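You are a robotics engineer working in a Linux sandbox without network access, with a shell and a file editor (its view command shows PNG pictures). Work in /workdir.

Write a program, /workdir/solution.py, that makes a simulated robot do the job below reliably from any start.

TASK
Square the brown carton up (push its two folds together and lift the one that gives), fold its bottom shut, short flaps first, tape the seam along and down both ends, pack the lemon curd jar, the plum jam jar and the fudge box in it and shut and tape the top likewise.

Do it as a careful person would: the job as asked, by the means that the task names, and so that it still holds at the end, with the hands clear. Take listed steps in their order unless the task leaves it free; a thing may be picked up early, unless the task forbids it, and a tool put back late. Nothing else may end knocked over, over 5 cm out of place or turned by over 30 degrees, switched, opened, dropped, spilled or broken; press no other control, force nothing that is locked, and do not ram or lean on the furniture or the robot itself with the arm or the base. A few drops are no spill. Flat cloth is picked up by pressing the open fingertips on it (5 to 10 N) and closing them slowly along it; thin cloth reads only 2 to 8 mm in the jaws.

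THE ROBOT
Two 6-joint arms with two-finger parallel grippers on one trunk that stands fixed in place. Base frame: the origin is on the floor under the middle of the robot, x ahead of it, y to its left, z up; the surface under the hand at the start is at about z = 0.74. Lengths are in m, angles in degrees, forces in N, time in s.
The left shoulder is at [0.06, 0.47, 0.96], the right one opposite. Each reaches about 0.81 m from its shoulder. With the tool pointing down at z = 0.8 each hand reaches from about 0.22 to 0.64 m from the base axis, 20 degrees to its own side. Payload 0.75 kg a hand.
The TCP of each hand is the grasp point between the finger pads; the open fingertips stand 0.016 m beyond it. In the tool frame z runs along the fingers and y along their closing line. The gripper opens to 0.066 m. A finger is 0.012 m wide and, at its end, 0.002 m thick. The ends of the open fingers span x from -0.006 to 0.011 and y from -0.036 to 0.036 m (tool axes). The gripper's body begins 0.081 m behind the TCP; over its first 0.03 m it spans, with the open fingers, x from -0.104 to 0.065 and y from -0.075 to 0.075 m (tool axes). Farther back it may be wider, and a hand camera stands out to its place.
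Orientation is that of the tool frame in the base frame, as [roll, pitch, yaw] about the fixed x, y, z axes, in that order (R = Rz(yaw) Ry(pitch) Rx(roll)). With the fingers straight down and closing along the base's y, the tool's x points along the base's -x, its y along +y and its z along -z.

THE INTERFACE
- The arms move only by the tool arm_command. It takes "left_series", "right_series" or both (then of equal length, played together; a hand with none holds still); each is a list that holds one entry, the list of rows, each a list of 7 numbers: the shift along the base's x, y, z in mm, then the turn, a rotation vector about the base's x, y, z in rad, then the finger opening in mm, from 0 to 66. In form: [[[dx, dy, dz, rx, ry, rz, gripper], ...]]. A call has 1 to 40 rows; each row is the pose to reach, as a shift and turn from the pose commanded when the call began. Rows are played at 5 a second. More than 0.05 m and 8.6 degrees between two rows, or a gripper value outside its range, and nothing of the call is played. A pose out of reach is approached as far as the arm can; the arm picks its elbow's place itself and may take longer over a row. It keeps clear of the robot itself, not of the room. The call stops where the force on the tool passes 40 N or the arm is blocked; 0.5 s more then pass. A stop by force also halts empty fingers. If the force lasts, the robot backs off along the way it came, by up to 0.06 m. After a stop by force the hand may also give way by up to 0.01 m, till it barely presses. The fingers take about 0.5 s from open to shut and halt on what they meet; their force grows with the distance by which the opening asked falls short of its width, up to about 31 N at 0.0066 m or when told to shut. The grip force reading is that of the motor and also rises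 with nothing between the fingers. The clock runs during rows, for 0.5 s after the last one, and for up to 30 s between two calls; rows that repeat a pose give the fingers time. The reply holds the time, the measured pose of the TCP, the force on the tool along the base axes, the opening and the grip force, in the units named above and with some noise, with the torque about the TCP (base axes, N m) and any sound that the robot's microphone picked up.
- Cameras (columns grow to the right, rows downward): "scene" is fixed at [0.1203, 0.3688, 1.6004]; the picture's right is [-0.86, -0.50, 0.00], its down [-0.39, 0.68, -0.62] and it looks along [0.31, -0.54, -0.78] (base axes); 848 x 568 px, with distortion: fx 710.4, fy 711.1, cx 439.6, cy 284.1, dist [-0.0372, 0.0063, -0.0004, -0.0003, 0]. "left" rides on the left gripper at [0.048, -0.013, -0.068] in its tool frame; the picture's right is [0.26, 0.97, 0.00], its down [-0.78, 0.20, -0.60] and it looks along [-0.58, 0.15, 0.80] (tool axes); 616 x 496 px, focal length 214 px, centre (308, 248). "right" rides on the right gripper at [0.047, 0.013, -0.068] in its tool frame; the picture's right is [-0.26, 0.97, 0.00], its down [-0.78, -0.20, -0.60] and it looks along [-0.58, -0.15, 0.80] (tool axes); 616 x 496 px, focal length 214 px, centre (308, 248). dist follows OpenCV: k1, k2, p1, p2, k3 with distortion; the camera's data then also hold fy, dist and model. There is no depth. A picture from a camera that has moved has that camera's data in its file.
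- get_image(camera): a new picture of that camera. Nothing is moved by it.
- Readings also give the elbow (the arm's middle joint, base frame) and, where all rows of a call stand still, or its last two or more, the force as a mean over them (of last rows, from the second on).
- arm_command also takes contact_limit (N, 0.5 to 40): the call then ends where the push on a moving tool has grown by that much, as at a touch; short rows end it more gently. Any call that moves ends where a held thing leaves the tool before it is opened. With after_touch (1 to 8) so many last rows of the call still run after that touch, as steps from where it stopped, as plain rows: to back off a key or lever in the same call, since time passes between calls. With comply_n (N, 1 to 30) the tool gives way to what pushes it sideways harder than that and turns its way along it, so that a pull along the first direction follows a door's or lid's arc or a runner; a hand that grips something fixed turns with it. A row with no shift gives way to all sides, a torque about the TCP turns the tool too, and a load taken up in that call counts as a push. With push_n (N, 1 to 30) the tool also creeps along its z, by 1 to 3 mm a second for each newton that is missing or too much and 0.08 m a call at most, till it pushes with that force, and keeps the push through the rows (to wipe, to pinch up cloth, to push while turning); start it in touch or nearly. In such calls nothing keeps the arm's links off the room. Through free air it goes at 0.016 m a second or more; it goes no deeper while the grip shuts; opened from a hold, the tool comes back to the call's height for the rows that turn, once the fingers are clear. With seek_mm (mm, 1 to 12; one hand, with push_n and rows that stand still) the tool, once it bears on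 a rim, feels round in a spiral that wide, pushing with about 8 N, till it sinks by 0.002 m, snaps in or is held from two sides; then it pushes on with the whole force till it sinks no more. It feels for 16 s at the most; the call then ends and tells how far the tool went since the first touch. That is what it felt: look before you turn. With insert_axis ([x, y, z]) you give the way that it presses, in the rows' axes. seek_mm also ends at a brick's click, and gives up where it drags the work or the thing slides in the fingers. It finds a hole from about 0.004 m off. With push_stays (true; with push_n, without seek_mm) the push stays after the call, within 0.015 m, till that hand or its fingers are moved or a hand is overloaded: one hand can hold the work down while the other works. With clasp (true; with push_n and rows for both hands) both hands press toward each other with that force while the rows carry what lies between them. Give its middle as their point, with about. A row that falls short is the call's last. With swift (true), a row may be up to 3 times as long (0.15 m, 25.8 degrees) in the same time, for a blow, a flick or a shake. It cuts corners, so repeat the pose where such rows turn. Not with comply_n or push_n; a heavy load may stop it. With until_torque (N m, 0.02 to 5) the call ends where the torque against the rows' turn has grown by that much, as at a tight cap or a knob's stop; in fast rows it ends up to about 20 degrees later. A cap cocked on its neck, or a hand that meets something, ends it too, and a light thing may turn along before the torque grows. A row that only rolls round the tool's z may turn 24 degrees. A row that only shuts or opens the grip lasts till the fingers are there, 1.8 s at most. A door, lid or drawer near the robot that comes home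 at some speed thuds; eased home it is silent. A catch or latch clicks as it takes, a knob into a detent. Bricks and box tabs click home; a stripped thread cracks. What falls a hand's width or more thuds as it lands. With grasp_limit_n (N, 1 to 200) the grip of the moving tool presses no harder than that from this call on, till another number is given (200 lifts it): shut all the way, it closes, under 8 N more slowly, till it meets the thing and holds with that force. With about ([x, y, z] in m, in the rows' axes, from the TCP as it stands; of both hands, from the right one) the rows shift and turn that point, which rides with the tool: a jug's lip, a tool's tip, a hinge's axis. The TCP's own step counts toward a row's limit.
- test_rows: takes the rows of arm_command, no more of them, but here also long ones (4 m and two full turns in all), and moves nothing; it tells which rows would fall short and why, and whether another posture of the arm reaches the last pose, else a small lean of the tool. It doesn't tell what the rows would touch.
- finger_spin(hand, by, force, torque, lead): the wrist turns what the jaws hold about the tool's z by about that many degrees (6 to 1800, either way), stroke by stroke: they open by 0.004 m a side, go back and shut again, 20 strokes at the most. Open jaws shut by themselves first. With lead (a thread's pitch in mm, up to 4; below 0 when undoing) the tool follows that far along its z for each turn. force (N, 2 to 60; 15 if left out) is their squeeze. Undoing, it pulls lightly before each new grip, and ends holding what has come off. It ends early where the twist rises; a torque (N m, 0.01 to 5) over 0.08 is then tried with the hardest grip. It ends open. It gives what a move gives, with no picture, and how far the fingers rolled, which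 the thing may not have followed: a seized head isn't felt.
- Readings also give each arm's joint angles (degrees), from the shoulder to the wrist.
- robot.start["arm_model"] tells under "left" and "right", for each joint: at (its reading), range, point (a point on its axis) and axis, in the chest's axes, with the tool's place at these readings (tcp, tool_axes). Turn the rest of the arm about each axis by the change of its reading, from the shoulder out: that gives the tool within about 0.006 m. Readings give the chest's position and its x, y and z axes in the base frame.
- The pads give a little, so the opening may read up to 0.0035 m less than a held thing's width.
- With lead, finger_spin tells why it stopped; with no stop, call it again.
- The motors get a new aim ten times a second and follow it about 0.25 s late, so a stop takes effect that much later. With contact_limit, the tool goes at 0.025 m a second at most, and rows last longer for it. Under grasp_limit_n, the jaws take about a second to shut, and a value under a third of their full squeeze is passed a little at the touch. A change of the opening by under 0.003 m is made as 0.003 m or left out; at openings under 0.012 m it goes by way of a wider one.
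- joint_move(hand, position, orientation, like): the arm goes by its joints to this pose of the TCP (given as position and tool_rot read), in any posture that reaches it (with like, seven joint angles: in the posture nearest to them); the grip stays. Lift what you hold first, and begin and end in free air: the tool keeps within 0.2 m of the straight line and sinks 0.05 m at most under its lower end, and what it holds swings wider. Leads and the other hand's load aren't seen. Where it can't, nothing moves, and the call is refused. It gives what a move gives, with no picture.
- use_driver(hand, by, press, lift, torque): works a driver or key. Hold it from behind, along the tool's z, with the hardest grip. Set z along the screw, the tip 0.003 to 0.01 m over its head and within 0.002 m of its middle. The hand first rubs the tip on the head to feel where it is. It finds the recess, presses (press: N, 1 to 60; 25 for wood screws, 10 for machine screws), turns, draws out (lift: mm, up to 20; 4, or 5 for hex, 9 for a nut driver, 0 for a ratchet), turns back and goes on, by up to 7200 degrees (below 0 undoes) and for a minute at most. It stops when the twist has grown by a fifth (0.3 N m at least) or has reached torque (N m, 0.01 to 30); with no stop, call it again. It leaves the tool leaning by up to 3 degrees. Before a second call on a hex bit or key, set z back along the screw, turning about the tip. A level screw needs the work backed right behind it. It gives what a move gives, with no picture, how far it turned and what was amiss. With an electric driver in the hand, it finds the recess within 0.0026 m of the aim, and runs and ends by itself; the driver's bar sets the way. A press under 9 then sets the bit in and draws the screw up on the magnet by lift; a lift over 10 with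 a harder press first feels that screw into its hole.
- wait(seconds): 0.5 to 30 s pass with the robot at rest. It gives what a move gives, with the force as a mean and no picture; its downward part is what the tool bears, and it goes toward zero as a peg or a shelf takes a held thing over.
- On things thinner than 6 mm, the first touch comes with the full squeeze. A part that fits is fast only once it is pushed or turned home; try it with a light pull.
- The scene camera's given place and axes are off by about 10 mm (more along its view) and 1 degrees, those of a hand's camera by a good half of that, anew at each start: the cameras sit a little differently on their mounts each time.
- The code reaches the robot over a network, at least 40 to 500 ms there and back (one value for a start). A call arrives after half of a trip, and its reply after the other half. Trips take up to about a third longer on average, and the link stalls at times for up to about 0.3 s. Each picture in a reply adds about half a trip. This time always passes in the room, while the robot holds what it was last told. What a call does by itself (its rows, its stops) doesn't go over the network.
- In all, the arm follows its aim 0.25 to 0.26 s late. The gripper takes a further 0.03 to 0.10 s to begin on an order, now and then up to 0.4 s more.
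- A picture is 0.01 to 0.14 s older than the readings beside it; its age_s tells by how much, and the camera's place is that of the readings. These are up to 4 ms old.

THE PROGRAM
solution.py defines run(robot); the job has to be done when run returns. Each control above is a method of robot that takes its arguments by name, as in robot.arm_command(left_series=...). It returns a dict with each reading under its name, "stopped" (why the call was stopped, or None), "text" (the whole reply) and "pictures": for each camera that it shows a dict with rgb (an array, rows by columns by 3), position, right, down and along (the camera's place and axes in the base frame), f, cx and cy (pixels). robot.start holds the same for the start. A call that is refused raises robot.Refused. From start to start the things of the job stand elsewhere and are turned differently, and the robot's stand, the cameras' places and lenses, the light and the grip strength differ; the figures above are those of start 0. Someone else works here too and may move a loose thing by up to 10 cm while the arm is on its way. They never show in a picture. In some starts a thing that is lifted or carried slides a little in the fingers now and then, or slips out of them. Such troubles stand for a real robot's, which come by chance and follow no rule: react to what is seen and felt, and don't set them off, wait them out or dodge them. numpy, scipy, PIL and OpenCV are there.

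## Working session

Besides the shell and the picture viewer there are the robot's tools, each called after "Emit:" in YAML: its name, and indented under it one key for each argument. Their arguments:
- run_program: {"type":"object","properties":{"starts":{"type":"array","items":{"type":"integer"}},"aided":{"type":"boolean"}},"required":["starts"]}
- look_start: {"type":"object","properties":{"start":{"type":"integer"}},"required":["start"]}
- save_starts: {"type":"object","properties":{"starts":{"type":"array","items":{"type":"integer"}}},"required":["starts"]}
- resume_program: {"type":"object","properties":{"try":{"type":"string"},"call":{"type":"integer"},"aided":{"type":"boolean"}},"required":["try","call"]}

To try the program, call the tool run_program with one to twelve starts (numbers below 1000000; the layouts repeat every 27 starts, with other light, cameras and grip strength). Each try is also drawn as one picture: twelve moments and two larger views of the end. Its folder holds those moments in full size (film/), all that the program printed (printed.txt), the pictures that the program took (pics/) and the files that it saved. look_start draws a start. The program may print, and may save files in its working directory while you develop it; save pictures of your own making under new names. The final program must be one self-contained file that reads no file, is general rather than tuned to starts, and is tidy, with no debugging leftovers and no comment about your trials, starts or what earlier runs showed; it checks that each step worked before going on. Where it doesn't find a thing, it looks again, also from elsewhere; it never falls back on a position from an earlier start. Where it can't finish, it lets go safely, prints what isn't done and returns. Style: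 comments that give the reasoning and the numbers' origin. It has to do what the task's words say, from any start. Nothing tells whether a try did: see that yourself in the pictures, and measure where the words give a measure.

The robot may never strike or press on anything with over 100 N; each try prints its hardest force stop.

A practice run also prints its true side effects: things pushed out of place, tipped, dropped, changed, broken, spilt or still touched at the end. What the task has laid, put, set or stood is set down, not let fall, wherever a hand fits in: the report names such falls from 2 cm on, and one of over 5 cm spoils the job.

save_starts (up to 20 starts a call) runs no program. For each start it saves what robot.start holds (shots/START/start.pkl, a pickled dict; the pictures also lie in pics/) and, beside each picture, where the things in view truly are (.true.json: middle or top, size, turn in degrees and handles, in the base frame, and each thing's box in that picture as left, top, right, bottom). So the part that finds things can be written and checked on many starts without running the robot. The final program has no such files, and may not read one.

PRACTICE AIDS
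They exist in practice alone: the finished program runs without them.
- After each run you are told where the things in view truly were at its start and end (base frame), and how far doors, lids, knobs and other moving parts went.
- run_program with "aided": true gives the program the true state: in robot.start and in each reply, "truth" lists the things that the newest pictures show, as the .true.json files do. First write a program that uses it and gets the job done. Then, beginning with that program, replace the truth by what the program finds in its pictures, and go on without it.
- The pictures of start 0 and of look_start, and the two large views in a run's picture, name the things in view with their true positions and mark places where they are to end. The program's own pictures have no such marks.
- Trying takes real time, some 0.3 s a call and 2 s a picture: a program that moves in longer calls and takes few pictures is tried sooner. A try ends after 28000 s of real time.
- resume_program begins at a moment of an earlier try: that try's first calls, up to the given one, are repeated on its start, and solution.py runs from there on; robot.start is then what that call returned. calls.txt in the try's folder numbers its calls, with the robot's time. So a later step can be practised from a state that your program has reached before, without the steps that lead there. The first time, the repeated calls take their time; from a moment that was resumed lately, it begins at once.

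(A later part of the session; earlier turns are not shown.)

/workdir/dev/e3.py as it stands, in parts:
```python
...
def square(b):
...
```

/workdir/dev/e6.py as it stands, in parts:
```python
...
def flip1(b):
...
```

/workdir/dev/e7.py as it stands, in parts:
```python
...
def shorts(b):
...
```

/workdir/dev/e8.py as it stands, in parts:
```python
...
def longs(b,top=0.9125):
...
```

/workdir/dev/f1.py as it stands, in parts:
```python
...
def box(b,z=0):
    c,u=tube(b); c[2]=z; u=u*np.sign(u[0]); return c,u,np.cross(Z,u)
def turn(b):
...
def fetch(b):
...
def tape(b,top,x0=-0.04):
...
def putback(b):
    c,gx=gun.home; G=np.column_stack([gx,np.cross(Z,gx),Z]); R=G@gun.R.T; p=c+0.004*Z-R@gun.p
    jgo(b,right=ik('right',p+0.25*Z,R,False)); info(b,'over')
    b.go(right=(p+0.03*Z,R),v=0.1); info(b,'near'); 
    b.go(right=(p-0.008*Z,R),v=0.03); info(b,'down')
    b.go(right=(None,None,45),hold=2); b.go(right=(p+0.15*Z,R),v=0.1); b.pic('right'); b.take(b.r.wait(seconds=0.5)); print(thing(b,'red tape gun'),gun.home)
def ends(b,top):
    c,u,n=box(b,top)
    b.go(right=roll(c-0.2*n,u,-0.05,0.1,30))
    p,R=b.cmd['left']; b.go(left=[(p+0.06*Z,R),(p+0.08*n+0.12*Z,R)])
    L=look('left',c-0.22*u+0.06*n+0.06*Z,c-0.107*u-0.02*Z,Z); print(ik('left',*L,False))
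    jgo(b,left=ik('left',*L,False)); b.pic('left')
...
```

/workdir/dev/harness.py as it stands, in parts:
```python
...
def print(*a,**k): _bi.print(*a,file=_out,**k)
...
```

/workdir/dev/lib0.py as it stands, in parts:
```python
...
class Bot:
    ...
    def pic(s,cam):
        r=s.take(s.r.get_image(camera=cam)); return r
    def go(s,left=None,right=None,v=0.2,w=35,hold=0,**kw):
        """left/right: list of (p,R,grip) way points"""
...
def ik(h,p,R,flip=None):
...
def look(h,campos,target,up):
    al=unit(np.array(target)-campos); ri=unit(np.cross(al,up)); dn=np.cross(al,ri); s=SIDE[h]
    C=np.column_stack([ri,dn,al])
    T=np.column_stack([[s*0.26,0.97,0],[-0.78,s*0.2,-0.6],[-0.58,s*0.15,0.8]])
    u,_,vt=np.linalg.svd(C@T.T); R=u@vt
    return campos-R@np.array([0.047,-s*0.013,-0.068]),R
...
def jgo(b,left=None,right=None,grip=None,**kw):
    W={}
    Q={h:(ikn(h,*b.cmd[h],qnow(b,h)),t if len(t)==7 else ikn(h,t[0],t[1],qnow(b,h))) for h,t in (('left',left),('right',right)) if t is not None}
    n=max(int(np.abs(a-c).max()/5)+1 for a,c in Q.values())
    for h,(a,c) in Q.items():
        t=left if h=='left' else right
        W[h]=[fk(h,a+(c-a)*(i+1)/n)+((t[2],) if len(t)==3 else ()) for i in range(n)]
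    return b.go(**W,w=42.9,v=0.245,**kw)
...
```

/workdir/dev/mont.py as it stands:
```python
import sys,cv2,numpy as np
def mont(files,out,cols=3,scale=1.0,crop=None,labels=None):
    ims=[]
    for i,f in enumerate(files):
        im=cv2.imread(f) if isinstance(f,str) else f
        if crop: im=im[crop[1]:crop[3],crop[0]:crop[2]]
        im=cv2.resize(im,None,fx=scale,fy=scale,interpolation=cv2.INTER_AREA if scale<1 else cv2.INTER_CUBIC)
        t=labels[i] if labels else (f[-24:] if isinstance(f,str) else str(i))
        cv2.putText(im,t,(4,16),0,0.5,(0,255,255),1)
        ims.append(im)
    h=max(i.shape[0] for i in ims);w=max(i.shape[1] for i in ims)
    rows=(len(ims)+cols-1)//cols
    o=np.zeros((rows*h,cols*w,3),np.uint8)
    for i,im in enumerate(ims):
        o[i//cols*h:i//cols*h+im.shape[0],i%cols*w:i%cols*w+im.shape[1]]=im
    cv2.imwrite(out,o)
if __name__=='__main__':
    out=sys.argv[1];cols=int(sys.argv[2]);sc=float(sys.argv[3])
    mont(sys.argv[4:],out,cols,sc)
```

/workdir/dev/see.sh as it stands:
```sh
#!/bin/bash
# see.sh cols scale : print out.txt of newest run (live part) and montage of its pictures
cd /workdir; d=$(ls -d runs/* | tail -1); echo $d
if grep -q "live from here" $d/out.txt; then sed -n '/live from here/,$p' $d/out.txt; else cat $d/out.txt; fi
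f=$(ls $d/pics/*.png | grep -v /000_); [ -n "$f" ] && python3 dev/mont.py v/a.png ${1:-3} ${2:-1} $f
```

```bash
cd /workdir; bash dev/see.sh 3 0.6 | cut -c1-260
```

```text
runs/049_start11
======== live from here
[100] (0.125, -0.052, 10) est [134.   6. -54.] true [132.   6. -54.] lean 10 roll -0 yaw -1 slip [ 2. -0. -1.] M -0.03 w=21.8 LF 23 box [0. 0.] 0 q6=50
[101] (0.119, -0.052, 10, -3.5) est [113.   3. -57.] true [120.   4. -58.] lean 8 roll -1 yaw -1 slip [0. 1. 2.] M -1.03 w=22.0 LF 24 box [0. 0.] 0 q6=52
[102] (0.119, -0.04, 10, -3.5, 2) est [109.   3. -43.] true [122.   7. -44.] lean 9 roll -2 yaw -3 slip [2. 1. 4.] M -0.81 w=22.0 LF 24 box [0. 0.] 0 q6=54 heard: rip
[103] (0.119, -0.02, 10, -1.5, 2) est [112.   6. -26.] true [121.  10. -27.] lean 9 roll -2 yaw -2 slip [2. 1. 2.] M -0.18 w=22.0 LF 23 box [-0.  0.] 0 q6=56
[104] (0.119, 0.0, 10, -1.5, 2) est [112.   8.   1.] true [121.  14.  -1.] lean 10 roll -3 yaw -5 slip [5. 1. 2.] M -0.11 w=22.0 LF 23 box [-0.  0.] 0 q6=59
[105] (0.119, 0.018, 12, -1.5, 0) est [110.   7.   8.] true [117.  11.   7.] lean 10 roll -2 yaw -3 slip [3. 1. 2.] M -0.10 w=21.8 LF 24 box [-0.  0.] 0 q6=61
[107] (0.102, 0.018, 15) est [109.   7.  13.] true [112.  11.  12.] lean 15 roll -2 yaw 0 slip [1. 1. 0.] M 0.32 w=21.8 LF 23 box [-0.  0.] 0 q6=54
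[108] (0.1, 0.0125, 15, -1, -4) est [112.  -3.   4.] true [116.   3.   3.] lean 15 roll -1 yaw -1 slip [2. 2. 1.] M -0.45 w=21.8 LF 24 box [0. 0.] 0 q6=54 heard: rip
[109] (0.04, 0.0125, 25, -2.5, -4) est [18. 10.  8.] true [36.  9. 11.] lean 24 roll -1 yaw -1 slip [ 1. -0.  4.] M -0.16 w=22.2 LF 23 box [-2.  0.] 0 q6=43 heard: rip
[110] (0.04, 0.0125, 25, 0, -3) est [39.  6.  9.] true [47.  7. 12.] lean 25 roll -1 yaw -1 slip [2. 0. 1.] M 0.21 w=21.8 LF 23 box [-2.  0.] 0 q6=41
[112] aside est [40.  6.  9.] true [47.  7. 12.] lean 25 roll -1 yaw -1 slip [ 2. -0.  1.] M 0.19 w=21.8 LF 21 box [-2.  0.] 0 q6=41
[113] (-0.02, 0.0125, 38, -2.5, -4) est [-44.  10.   5.] true [-37.  13.  12.] lean 34 roll -3 yaw -1 slip [2. 1. 2.] M -0.22 w=21.8 LF 20 box [-1.  1.] 0 q6=42 heard: rip, rip, rip
[114] (-0.09, 0.0125, 55, -2.5, -4) est [-122.    5.  -10.] true [-120.   12.   -1.] lean 47 roll -5 yaw -1 slip [2. 1. 1.] M 0.29 w=21.8 LF 20 box [-1.  1.] 0 q6=58 heard: rip
[115] (-0.112, 0.0125, 58, -2.5, -4) est [-141.    3.  -14.] true [-140.   12.   -3.] lean 50 roll -5 yaw 0 slip [2. 2. 1.] M 0.49 w=21.8 LF 22 box [-1.  1.] 0 q6=62
[116] (-0.125, -0.008, 58) est [-118.    4.    5.] true [-119.   14.   16.] lean 60 roll -4 yaw 1 slip [3. 2. 1.] M 0.51 w=21.8 LF 21 box [-1.  1.] 0 q6=66
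[117] (-0.119, -0.008, 58, 4, -2) est [-92.  -1.  10.] true [-94.   9.  21.] lean 62 roll -2 yaw 0 slip [3. 2. 0.] M 0.53 w=21.8 LF 21 box [-1.  1.] 0 q6=66
[118] (-0.119, -0.03, 58, 4, -3) est [-87.  -1.  -1.] true [-89.   8.  11.] lean 65 roll -1 yaw 1 slip [3. 2. 1.] M -0.45 w=21.8 LF 21 box [-1.  1.] 0 q6=66 heard: rip
[119] (-0.119, -0.055, 58, 4, -3) est [-81.   1. -13.] true [-77.  13.  11.] lean 72 roll 0 yaw 3 slip [3. 2. 5.] M -1.14 w=22.4 LF 20 box [-1.  1.] 0 q6=65
[121] (-0.12, -0.055, 44, 1, 0) est [-85.   9. -15.] true [-72.  14.  11.] lean 61 roll 0 yaw 4 slip [3. 1. 7.] M -1.49 w=23.1 LF 21 box [-0.  4.] 0 q6=54
[122] (-0.12, -0.055, 38, 1, 0) est [-85.  12. -13.] true [-69.  14.  11.] lean 55 roll -0 yaw 5 slip [2. 1. 7.] M -1.52 w=23.1 LF 20 box [-1.  5.] 0 q6=48 heard: rip
[123] (-0.12, -0.055, 33, 1, 0) est [-85.  13. -11.] true [-65.  13.  11.] lean 50 roll -0 yaw 5 slip [ 2. -0.  7.] M -1.63 w=23.1 LF 20 box [-1.  5.] 0 q6=44
[124] (-0.16, -0.02, 45) est [-150.    3.  -10.] true [-151.    5.   -0.] lean 47 roll -2 yaw -0 slip [3. 0. 0.] M 0.44 w=21.8 LF 21 box [-0.  2.] 0 q6=60 heard: rip
[125] (-0.2, 0.06, 45) est [-189.    5.   71.] true [-188.    5.   81.] lean 47 roll -3 yaw -1 slip [ 4. -0. -0.] M 0.29 w=21.8 LF 20 box [-0.  2.] 0 q6=72 heard: snap
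[  75.0577   30.1464    0.      125.9517 -152.7418   73.3236  -25.4435]
[132] over t=227.5 e=[-0.  2.  1.] er=[ 0.  2. -1.] F=[-1.  0.  1.] M=[0.08, 0.47, -0.13] w=21.8 Lz=0.9295 LF=[ 0. -3. -5.] roller est [ 674. -568. 1011.] true [ 672. -564. 1003.] slip [-0.  4. -1.] C[0.382, -0.147, 0.864] yaw-21.0 tilt90 lw=89 lbf=96 bbf=91 f
[133] near t=230.3 e=[-2.  1.  1.] er=[-0.  3. -0.] F=[ 1.  1. -1.] M=[0.09, 0.49, -0.01] w=21.8 Lz=0.9298 LF=[ 1. -4. -4.] roller est [ 673. -566.  791.] true [ 677. -551.  791.] slip [-3.  2.  1.] C[0.382, -0.147, 0.864] yaw-21.0 tilt90 lw=89 lbf=96 bbf=91 f
[134] down t=232.3 e=[-3.  1.  3.] er=[-1.  2.  0.] F=[-6. -0.  7.] M=[-0.05, 0.36, -0.03] w=21.8 Lz=0.93 LF=[ 0. -3. -4.] roller est [ 672. -565.  758.] true [ 675. -550.  769.] slip [ 1. -2.  0.] C[0.382, -0.147, 0.864] yaw-21.0 tilt90 lw=89 lbf=96 bbf=91 fb
{'centre': [0.548, -0.471, 0.769], 'yaw': -12.0, 'tilt': 0, 'size': [0.307, 0.125, 0.058], 'handles': [[0.453, -0.468, 0.769]]} (array([ 0.549, -0.487,  0.765]), array([ 0.9744, -0.225 ,  0.    ]))
```

View /workdir/v/a.png

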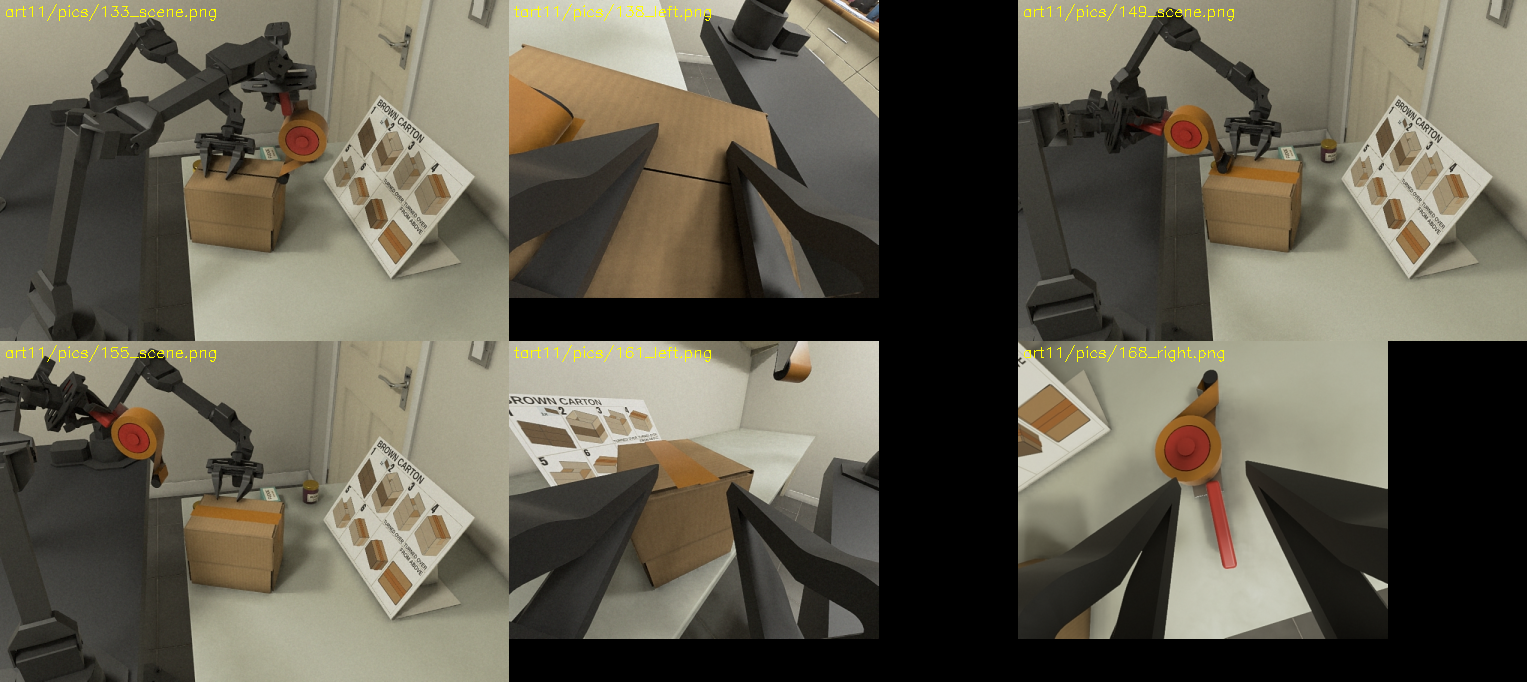

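```bash
cd /workdir; cat >> dev/f1.py <<'E'
def farlook(b,top):
    c,u,n=box(b,top)
    L=look('right',c+0.19*u-0.05*n+0.05*Z,c+0.107*u-0.03*Z,u-n); print(ik('right',*L,False))
    b.go(right=(b.cmd['right'][0]+0.12*Z,None)); jgo(b,right=ik('right',*L,False)); b.pic('right')
_r1=run
def run(robot):
    b=Bot(robot); square(b); flip1(b); shorts(b); turn(b); longs(b); fetch(b); tape(b,0.9145); ends(b,0.9145); putback(b); farlook(b,0.9145)
E
tail -1 runs/049*/calls.txt; bash dev/mk.sh "dev/lib0.py dev/e3.py dev/e6.py dev/e7.py dev/e8.py dev/e5.py dev/f1.py" 049_start11 138
```

```text
138 237.0 s wait
```

Emit:
resume_program:
  try: "049_start11"
  call: 138
  aided: true

```text
start 11: the program ran to its end; ended at 239 s after 1 calls; force stops 0; side effects: none; picture: runs/050_start11/film.png
truly, at the start (base frame, m): brown carton middle [0.494, -0.057, 0.742], turned -88.0 degrees; lemon curd jar middle [0.336, 0.157, 0.772], turned 67.0 degrees; brown carton inside top [0.452, -0.058, 0.818], turned -88.0 degrees; plum jam jar middle [0.69, 0.217, 0.772], turned 40.0 degrees; fudge box middle [0.558, 0.223, 0.757], turned 90.0 degrees; brown carton left bottom flap middle [0.411, -0.029, 0.748], turned to 0.0 degrees (shut 90.0, open 0.0); brown carton front bottom flap middle [0.408, -0.06, 0.742], turned to 0.0 degrees (shut 90.0, open 0.0); brown carton back bottom flap middle [0.413, -0.209, 0.751], turned to 0.0 degrees (shut 90.0, open 0.0); brown carton left wall middle [0.493, -0.027, 0.748], turned to 2.0 degrees (shut 90.0, open 0.0); brown carton right bottom flap middle [0.418, -0.239, 0.744], turned to -0.0 degrees (shut 90.0, open 0.0); brown carton back wall middle [0.499, -0.207, 0.751], turned to 178.0 degrees (shut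 90.0, open 0.0); brown carton left top flap middle [0.576, -0.024, 0.748], turned to 0.0 degrees (shut 90.0, open 0.0); brown carton right wall middle [0.5, -0.237, 0.744], turned to 2.0 degrees (shut 90.0, open 0.0); brown carton front top flap middle [0.581, -0.054, 0.742], turned to 0.0 degrees (shut 90.0, open 0.0); brown carton back top flap middle [0.586, -0.204, 0.751], turned to 0.0 degrees (shut 90.0, open 0.0)
truly, at the end (base frame, m): brown carton middle [0.382, -0.147, 0.864], turned -21.0 degrees; brown carton inside top [0.409, -0.075, 0.906], turned -21.0 degrees; plum jam jar middle [0.69, 0.217, 0.772], turned 40.0 degrees; fudge box middle [0.558, 0.223, 0.757], turned 90.0 degrees; brown carton left wall middle [0.311, -0.037, 0.864], turned to 88.9 degrees (shut 90.0, open 0.0); brown carton left bottom flap middle [0.346, -0.052, 0.904], turned to 96.4 degrees (shut 90.0, open 0.0); brown carton back bottom flap middle [0.426, -0.04, 0.912], turned to 90.6 degrees (shut 90.0, open 0.0); brown carton left top flap middle [0.311, -0.037, 0.782], turned to -0.0 degrees (shut 90.0, open 0.0); brown carton front bottom flap middle [0.395, -0.111, 0.912], turned to 90.6 degrees (shut 90.0, open 0.0); brown carton back wall middle [0.439, -0.005, 0.864], turned to 91.1 degrees (shut 90.0, open 0.0); brown carton right bottom flap middle [0.475, -0.1, 0.905], turned to 95.3 degrees (shut 90.0, open 0.0); brown carton front top flap middle [0.382, -0.147, 0.778], turned to 0.4 degrees (shut 90.0, open 0.0); red tape gun middle [0.548, -0.471, 0.769], turned -12.0 degrees; brown carton right wall middle [0.51, -0.114, 0.864], turned to 88.9 degrees (shut 90.0, open 0.0)
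truly, parts that move: brown carton left bottom flap turns from 90 (shut) to 0 (open) degrees: 0 at the start, 0 to 98.9 on the way, 96.4 at the end; brown carton front bottom flap turns from 90 (shut) to 0 (open) degrees: 0 at the start, 0 to 90.8 on the way, 90.6 at the end; brown carton back bottom flap turns from 90 (shut) to 0 (open) degrees: 0 at the start, 0 to 90.6 on the way, 90.6 at the end; brown carton left wall turns from 90 (shut) to 0 (open) degrees: 2 at the start, 2 to 88.9 on the way, 88.9 at the end; brown carton right bottom flap turns from 90 (shut) to 0 (open) degrees: -0 at the start, -0 to 95.4 on the way, 95.3 at the end; brown carton back wall turns from 90 (shut) to 0 (open) degrees: 178 at the start, 91.1 to 178 on the way, 91.1 at the end; brown carton left top flap turns from 90 (shut) to 0 (open) degrees: 0 at the start, 0 to 0 on the way, -0 at the end; brown carton right wall turns from 90 (shut) to 0 (open) degrees: 2 at the start, 2 to 88.9 on the way, 88.9 at the end
urn(b); longs(b); fetch(b); tape(b,0.9145); ends(b,0.9145); putback(b); farlook(b,0.9145)
                                                                                                                           ~~~~~~~^^^^^^^^^^
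  File "solution.py", line 484, in farlook
    b.go(right=(b.cmd['right'][0]+0.12*Z,None)); jgo(b,right=ik('right',*L,False)); b.pic('right')
                                                 ~~~^^^^^^^^^^^^^^^^^^^^^^^^^^^^^^
  File "solution.py", line 158, in jgo
    n=max(int(np.abs(a-c).max()/5)+1 for a,c in Q.values())
ValueError: max() iterable argument is empty
```

```bash
cd /workdir; bash dev/see.sh 2 1 | cut -c1-260; f=$(ls runs/050*/pics/*right.png | tail -1); python3 dev/mont.py v/a.png 1 1.3 $f
```

```text
runs/050_start11
======== live from here
{'centre': [0.548, -0.471, 0.769], 'yaw': -12.0, 'tilt': 0, 'size': [0.307, 0.125, 0.058], 'handles': [[0.453, -0.468, 0.769]]} (array([ 0.549, -0.487,  0.765]), array([ 0.9744, -0.225 ,  0.    ]))
None
Traceback (most recent call last):
  File "solution.py", line 539, in run
    try: _run(REC)
         ~~~~^^^^^
  File "solution.py", line 487, in run
    b=Bot(robot); square(b); flip1(b); shorts(b); turn(b); longs(b); fetch(b); tape(b,0.9145); ends(b,0.9145); putback(b); farlook(b,0.9145)
                                                                                                                           ~~~~~~~^^^^^^^^^^
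  File "solution.py", line 484, in farlook
    b.go(right=(b.cmd['right'][0]+0.12*Z,None)); jgo(b,right=ik('right',*L,False)); b.pic('right')
                                                 ~~~^^^^^^^^^^^^^^^^^^^^^^^^^^^^^^
  File "solution.py", line 158, in jgo
    n=max(int(np.abs(a-c).max()/5)+1 for a,c in Q.values())
ValueError: max() iterable argument is empty
ls: cannot access 'runs/050_start11/pics/*.png': No such file or directory
ls: cannot access 'runs/050*/pics/*right.png': No such file or directory
Traceback (most recent call last):
  File "/workdir/dev/mont.py", line 19, in <module>
    mont(sys.argv[4:],out,cols,sc)
    ~~~~^^^^^^^^^^^^^^^^^^^^^^^^^^
  File "/workdir/dev/mont.py", line 11, in mont
    h=max(i.shape[0] for i in ims);w=max(i.shape[1] for i in ims)
ValueError: max() iterable argument is empty
```

View /workdir/v/a.png

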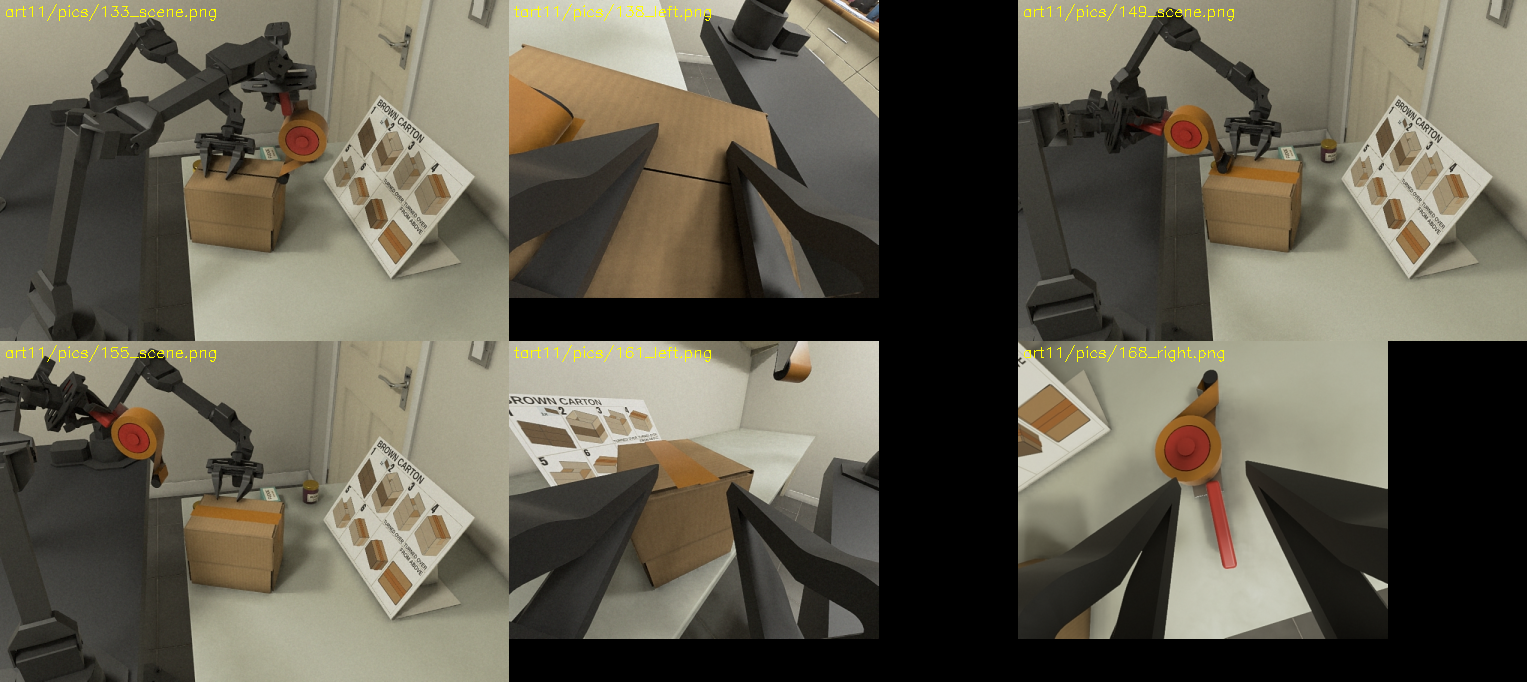

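```bash
cd /workdir; ls; ls dev; cat dev/lib0.py; cat dev/mk.sh; cat dev/see.sh
```

```text
__pycache__
dev
pics
runs
shots
solution.py
start0
v
e1.py
e10.py
e11.py
e12.py
e2.py
e3.py
e4.py
e5.py
e6.py
e7.py
e7_straddle.py
e8.py
e9.py
f1.py
fitk.py
harness.py
last.sh
lib0.py
mk.sh
mock.py
mockr.py
mont.py
see.sh
top.py
viz.py
zoom.py
import numpy as np, cv2, time, json, pickle
from scipy.spatial.transform import Rotation as Rot, Slerp
np.set_printoptions(precision=4, suppress=True, linewidth=160)
def unit(v):
    v=np.asarray(v,float); return v/np.linalg.norm(v)
def frame(z,y):
    z=unit(z); y=np.asarray(y,float); y=unit(y-z*(y@z)); return np.column_stack([np.cross(y,z),y,z])
def rot(axis,deg): return Rot.from_rotvec(unit(axis)*np.radians(deg)).as_matrix()
DOWN=frame([0,0,-1],[0,1,0])
LOG=[]; VERB=False
class Bot:
    def __init__(s,robot):
        s.r=robot; s.last=robot.start; s.n=0
        s.grip={h:min(66,robot.start[h+'_gripper_width']*1000) for h in('left','right')}
        s.cmd={h:s.pose(h) for h in('left','right')}
    def pose(s,h):
        return np.array(s.last[h+'_position'],float),Rot.from_euler('xyz',s.last[h+'_tool_rot'],degrees=True).as_matrix()
    def take(s,r):
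        if 'left_position' in r: s.last=r
        s.n+=1
        return r
    def show(s,tag=''):
        r=s.last
        for h in('left','right'):
            print(f"[{s.n}] {tag} t={r['time']} {h[0]} p={r[h+'_position']} rot={r[h+'_tool_rot']} F={r[h+'_wrist_force']} w={r[h+'_gripper_width']} ff={r[h+'_finger_force']} q={r[h+'_joint angles']} err={(s.pose(h)[0]-s.cmd[h][0])*1000}")
        if r.get('stopped'): print('   STOPPED',r['stopped'])
    def truth(s,r=None,sub=''):
        for t in (r or s.last).get('truth',[]):
            if sub in t['name']: print('    ',{k:v for k,v in t.items() if k not in('box','moves','shut_open')})
    def pic(s,cam):
        r=s.take(s.r.get_image(camera=cam)); return r
    def go(s,left=None,right=None,v=0.2,w=35,hold=0,**kw):
        """left/right: list of (p,R,grip) way points"""
        ways={h:x for h,x in(('left',left),('right',right)) if x is not None}
        ways={h:(x if isinstance(x,list) else [x]) for h,x in ways.items()}
        n=max(len(x) for x in ways.values())
        cur={h:(s.cmd[h][0],s.cmd[h][1],s.grip[h]) for h in ways}
        rows={h:[] for h in ways}
        for i in range(n):
            nxt={}
            k=1
            for h in ways:
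                t=ways[h][min(i,len(ways[h])-1)]
                t=tuple(t)+(None,)*(3-len(t))
                t=tuple(cur[h][j] if t[j] is None else t[j] for j in range(3))
                nxt[h]=(np.array(t[0],float),t[1],t[2])
                d=np.linalg.norm(nxt[h][0]-cur[h][0]); a=np.degrees(Rot.from_matrix(nxt[h][1]@cur[h][1].T).magnitude())
                k=max(k,int(np.ceil(max(d/(v*0.2),a/(w*0.2))-1e-6)))
            for h in ways:
                rv=Rot.from_matrix(nxt[h][1]@cur[h][1].T).as_rotvec()
                for j in range(1,k+1):
                    f=j/k
                    rows[h].append((cur[h][0]+f*(nxt[h][0]-cur[h][0]),Rot.from_rotvec(rv*f).as_matrix()@cur[h][1],nxt[h][2]))
            cur=nxt
        for h in ways: rows[h]+= [rows[h][-1]]*hold
        N=len(next(iter(rows.values())))
        for a in range(0,N,40):
            args={}
            for h in ways:
                p0,R0=s.cmd[h]
                args[h+'_series']=[[[*map(float,(p-p0)*1000),*map(float,Rot.from_matrix(R@R0.T).as_rotvec()),float(g)] for p,R,g in rows[h][a:a+40]]]
            r=s.take(s.r.arm_command(**args,**kw))
            for h in ways:
                p,R,g=rows[h][a:a+40][-1]
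                s.cmd[h]=(p,R); s.grip[h]=g
            if 'out of reach' in r['text']:
                print('SHORT:',[l for l in r['text'].split('\n') if 'out of reach' in l])
            if r['stopped']:
                print('STOP:',r['stopped'])
                for h in SIDE: s.cmd[h]=s.pose(h)
                break
            LOG.append(({k:v for k,v in r.items() if k!='pictures'},dict(s.cmd)))
            pickle.dump(LOG,open('log.pkl','wb'))
        return r
SIDE={'left':1,'right':-1}
def Rz(a): c,s=np.cos(a),np.sin(a); return np.array([[c,-s,0],[s,c,0],[0,0,1]])
def Ry(a): c,s=np.cos(a),np.sin(a); return np.array([[c,0,s],[0,1,0],[-s,0,c]])
def fk(h,q):
    q=np.radians(q); m=-SIDE[h]
    A=Rz(m*q[0]); p=np.array([0.06,0.47*SIDE[h],0.96])+A@Ry(q[1])@[0.06,0,0.3]
    B=A@Ry(q[1]+q[3]); p=p+B@[0,0,0.3]
    R=B@Rz(m*q[4])@Ry(q[5])@Rz(m*q[6])
    return p+R@[0,0,0.1997],R
def ik(h,p,R,flip=None):
    if flip is None:
        q=ik(h,p,R,False)
        return q if q is None or abs(q[4])<=90 else ik(h,p,R,True)
    m=-SIDE[h]; w=np.asarray(p)-R@[0,0,0.1997]-[0.06,0.47*SIDE[h],0.96]
    hd=np.arctan2(w[1],w[0]); r=np.hypot(w[0],w[1]); d=np.hypot(r,w[2]); a=np.hypot(.06,.3); off=np.arctan2(.06,.3)
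    c=(d*d-a*a-.09)/(2*a*.3)
    if abs(c)>1: return None
    e=np.arccos(c); q2=np.arctan2(r,w[2])-np.arctan2(.3*np.sin(e),a+.3*c)-off; q4=e+off
    W=(Rz(hd)@Ry(q2+q4)).T@R
    s=-1 if flip else 1
    q6=s*np.arccos(np.clip(W[2,2],-1,1)); q5=np.arctan2(s*W[1,2],s*W[0,2]); q7=np.arctan2(s*W[2,1],-s*W[2,0])
    return np.degrees([m*hd,q2,0,q4,m*q5,q6,m*q7])
def T(r,name):
    for t in r.get('truth',[]):
        if t['name']==name: return t
def state(r):
    o=''
    for t in r.get('truth',[]):
        n=t['name']
        if n=='brown carton': o+=f"C{t['centre']} yaw{t['yaw']} tilt{t['tilt']} "
        elif VERB and 'now' in t and (abs(t['now'])>1) and 'back wall' not in n: o+=''.join(w[0] for w in n.split()[2:])+f"={t['now']:.0f} "
    return o
def brief(b,tag,hs=('left','right')):
    r=b.last; o=f"[{b.n}] {tag} t={r['time']} "
    for h in hs:
        o+=f"{h[0]}: p={np.round(np.array(r[h+'_position'])*1000).astype(int)} e={np.round((b.pose(h)[0]-b.cmd[h][0])*1000).astype(int)} F={np.round(r[h+'_wrist_force']).astype(int)} w={r[h+'_gripper_width']*1000:.0f} "
    extra=[l for l in r['text'].split('\n') if l and not l.startswith(("left","right","time","chest","stops so far"))]
    print(o,state(r),*extra)

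def jac(h,q):
    p,R=fk(h,q); J=np.zeros((6,7))
    for i in (0,1,3,4,5,6):
        d=np.array(q,float); d[i]+=0.01; p2,R2=fk(h,d)
        J[:3,i]=(p2-p)/np.radians(.01); J[3:,i]=Rot.from_matrix(R2@R.T).as_rotvec()/np.radians(.01)
    return J
KJ=np.array([68,140,1,250,40,55,5.])
def loaded(h,p,R,F,M=(0,0,0)):
    q=ik(h,p,R); tau=jac(h,q).T@np.r_[F,M]
    return fk(h,q+np.degrees(tau/KJ))
Z=np.array([0,0,1.])
def look(h,campos,target,up):
    al=unit(np.array(target)-campos); ri=unit(np.cross(al,up)); dn=np.cross(al,ri); s=SIDE[h]
    C=np.column_stack([ri,dn,al])
    T=np.column_stack([[s*0.26,0.97,0],[-0.78,s*0.2,-0.6],[-0.58,s*0.15,0.8]])
    u,_,vt=np.linalg.svd(C@T.T); R=u@vt
    return campos-R@np.array([0.047,-s*0.013,-0.068]),R
def qnow(b,h):
    q=np.array(b.last[h+'_joint angles'],float); return q
def jpath(h,q0,q1,step=7):
    n=int(np.ceil(np.abs(np.array(q1)-q0).max()/step))+1
    return [fk(h,np.array(q0)+(np.array(q1)-q0)*(i+1)/n) for i in range(n)]
def thing(b,name):
    t=T(b.last,name)
    return None if t is None else {k:t[k] for k in('centre','yaw','tilt','size','handles') if k in t}
from scipy.optimize import least_squares
def gun_truth(b,guess):
    t=T(b.last,'red tape gun')
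    if t is None: return None
    c=np.array(t['centre']); hd=np.array(t['handles'][0])
    def res(v):
        G=Rot.from_rotvec(v).as_matrix()@guess
        yaw=np.degrees(np.arctan2(G[1,0],G[0,0])); w=np.hypot(G[0,0],G[1,0])
        return np.r_[(c+G@[-0.093,-0.0174,0]-hd)*1000*2,np.degrees(np.arccos(G[2,2]))-t['tilt'],w*((yaw-t['yaw']+180)%360-180),v*0.5]
    v=least_squares(res,np.zeros(3)).x
    return c,Rot.from_rotvec(v).as_matrix()@guess
LO=np.array([-175,-104,-1,2,-175,-105,-175]);HI=np.array([175,70,1,178,175,126,175])
def ikn(h,p,R,ref):
    c=[ik(h,p,R,f) for f in (False,True)]
    if c[0] is None: raise RuntimeError(f'{h} out of reach {p}')
    return min(c,key=lambda q:np.abs(q-ref).sum()+1000*((q<LO)|(q>HI)).any())
def jgo(b,left=None,right=None,grip=None,**kw):
    W={}
    Q={h:(ikn(h,*b.cmd[h],qnow(b,h)),t if len(t)==7 else ikn(h,t[0],t[1],qnow(b,h))) for h,t in (('left',left),('right',right)) if t is not None}
    n=max(int(np.abs(a-c).max()/5)+1 for a,c in Q.values())
    for h,(a,c) in Q.items():
        t=left if h=='left' else right
        W[h]=[fk(h,a+(c-a)*(i+1)/n)+((t[2],) if len(t)==3 else ()) for i in range(n)]
    return b.go(**W,w=42.9,v=0.245,**kw)
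def carton(b):
    """centre, u, n from truth"""
    C=T(b.last,'brown carton'); print('   carton',{k:C[k] for k in('centre','yaw','tilt')})
    return C
def plan(h,poses,ref=None,br=(False,)):
    """start joints on the wrist branch that keeps all poses within limits"""
    best=None
    for f in br:
        q=ik(h,poses[0][0],poses[0][1],f); q0=q; m=1e9
        if q is None: raise RuntimeError(f'{h} reach {poses[0][0]}')
        for P in poses:
            c=[ik(h,P[0],P[1],g) for g in (False,True)]
            if c[0] is None: raise RuntimeError(f'{h} reach {P[0]}')
            q=min([q+(x-q+180)%360-180 for x in c],key=lambda x:np.abs(x-q).max())
            m=min(m,np.delete(np.minimum(q-LO,HI-q),2).min())
        sc=min(m,15)-(0 if ref is None else np.abs(q0-ref).max()/100)
        if best is None or sc>best[0]: best=(sc,q0,m)
    if best[2]<3: print('!! margin',h,best[2])
    return best[1]
def tube(b):
    """centre of tube, axis along long walls, from truth"""
    W={n:T(b.last,'brown carton'+n) for n in ('',' back wall',' left wall',' right wall')}
    f=np.array(W['']['centre']); k=np.array(W[' back wall']['centre']) if W[' back wall'] else None
    l,r=W[' left wall'],W[' right wall']
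    c=(f+k)/2 if k is not None else (np.array(l['centre'])+r['centre'])/2
    a=np.radians(W['']['yaw']); return c,np.array([np.cos(a),np.sin(a),0])
#!/bin/bash
# mk.sh "files" [try call]
cd /workdir
( cat $1; if [ -n "$2" ]; then echo "RESUME=('$2',$3)"; else echo "RESUME=None"; fi; cat dev/harness.py ) > solution.py
python3 -m py_compile solution.py
#!/bin/bash
# see.sh cols scale : print out.txt of newest run (live part) and montage of its pictures
cd /workdir; d=$(ls -d runs/* | tail -1); echo $d
if grep -q "live from here" $d/out.txt; then sed -n '/live from here/,$p' $d/out.txt; else cat $d/out.txt; fi
f=$(ls $d/pics/*.png | grep -v /000_); [ -n "$f" ] && python3 dev/mont.py v/a.png ${1:-3} ${2:-1} $f
```

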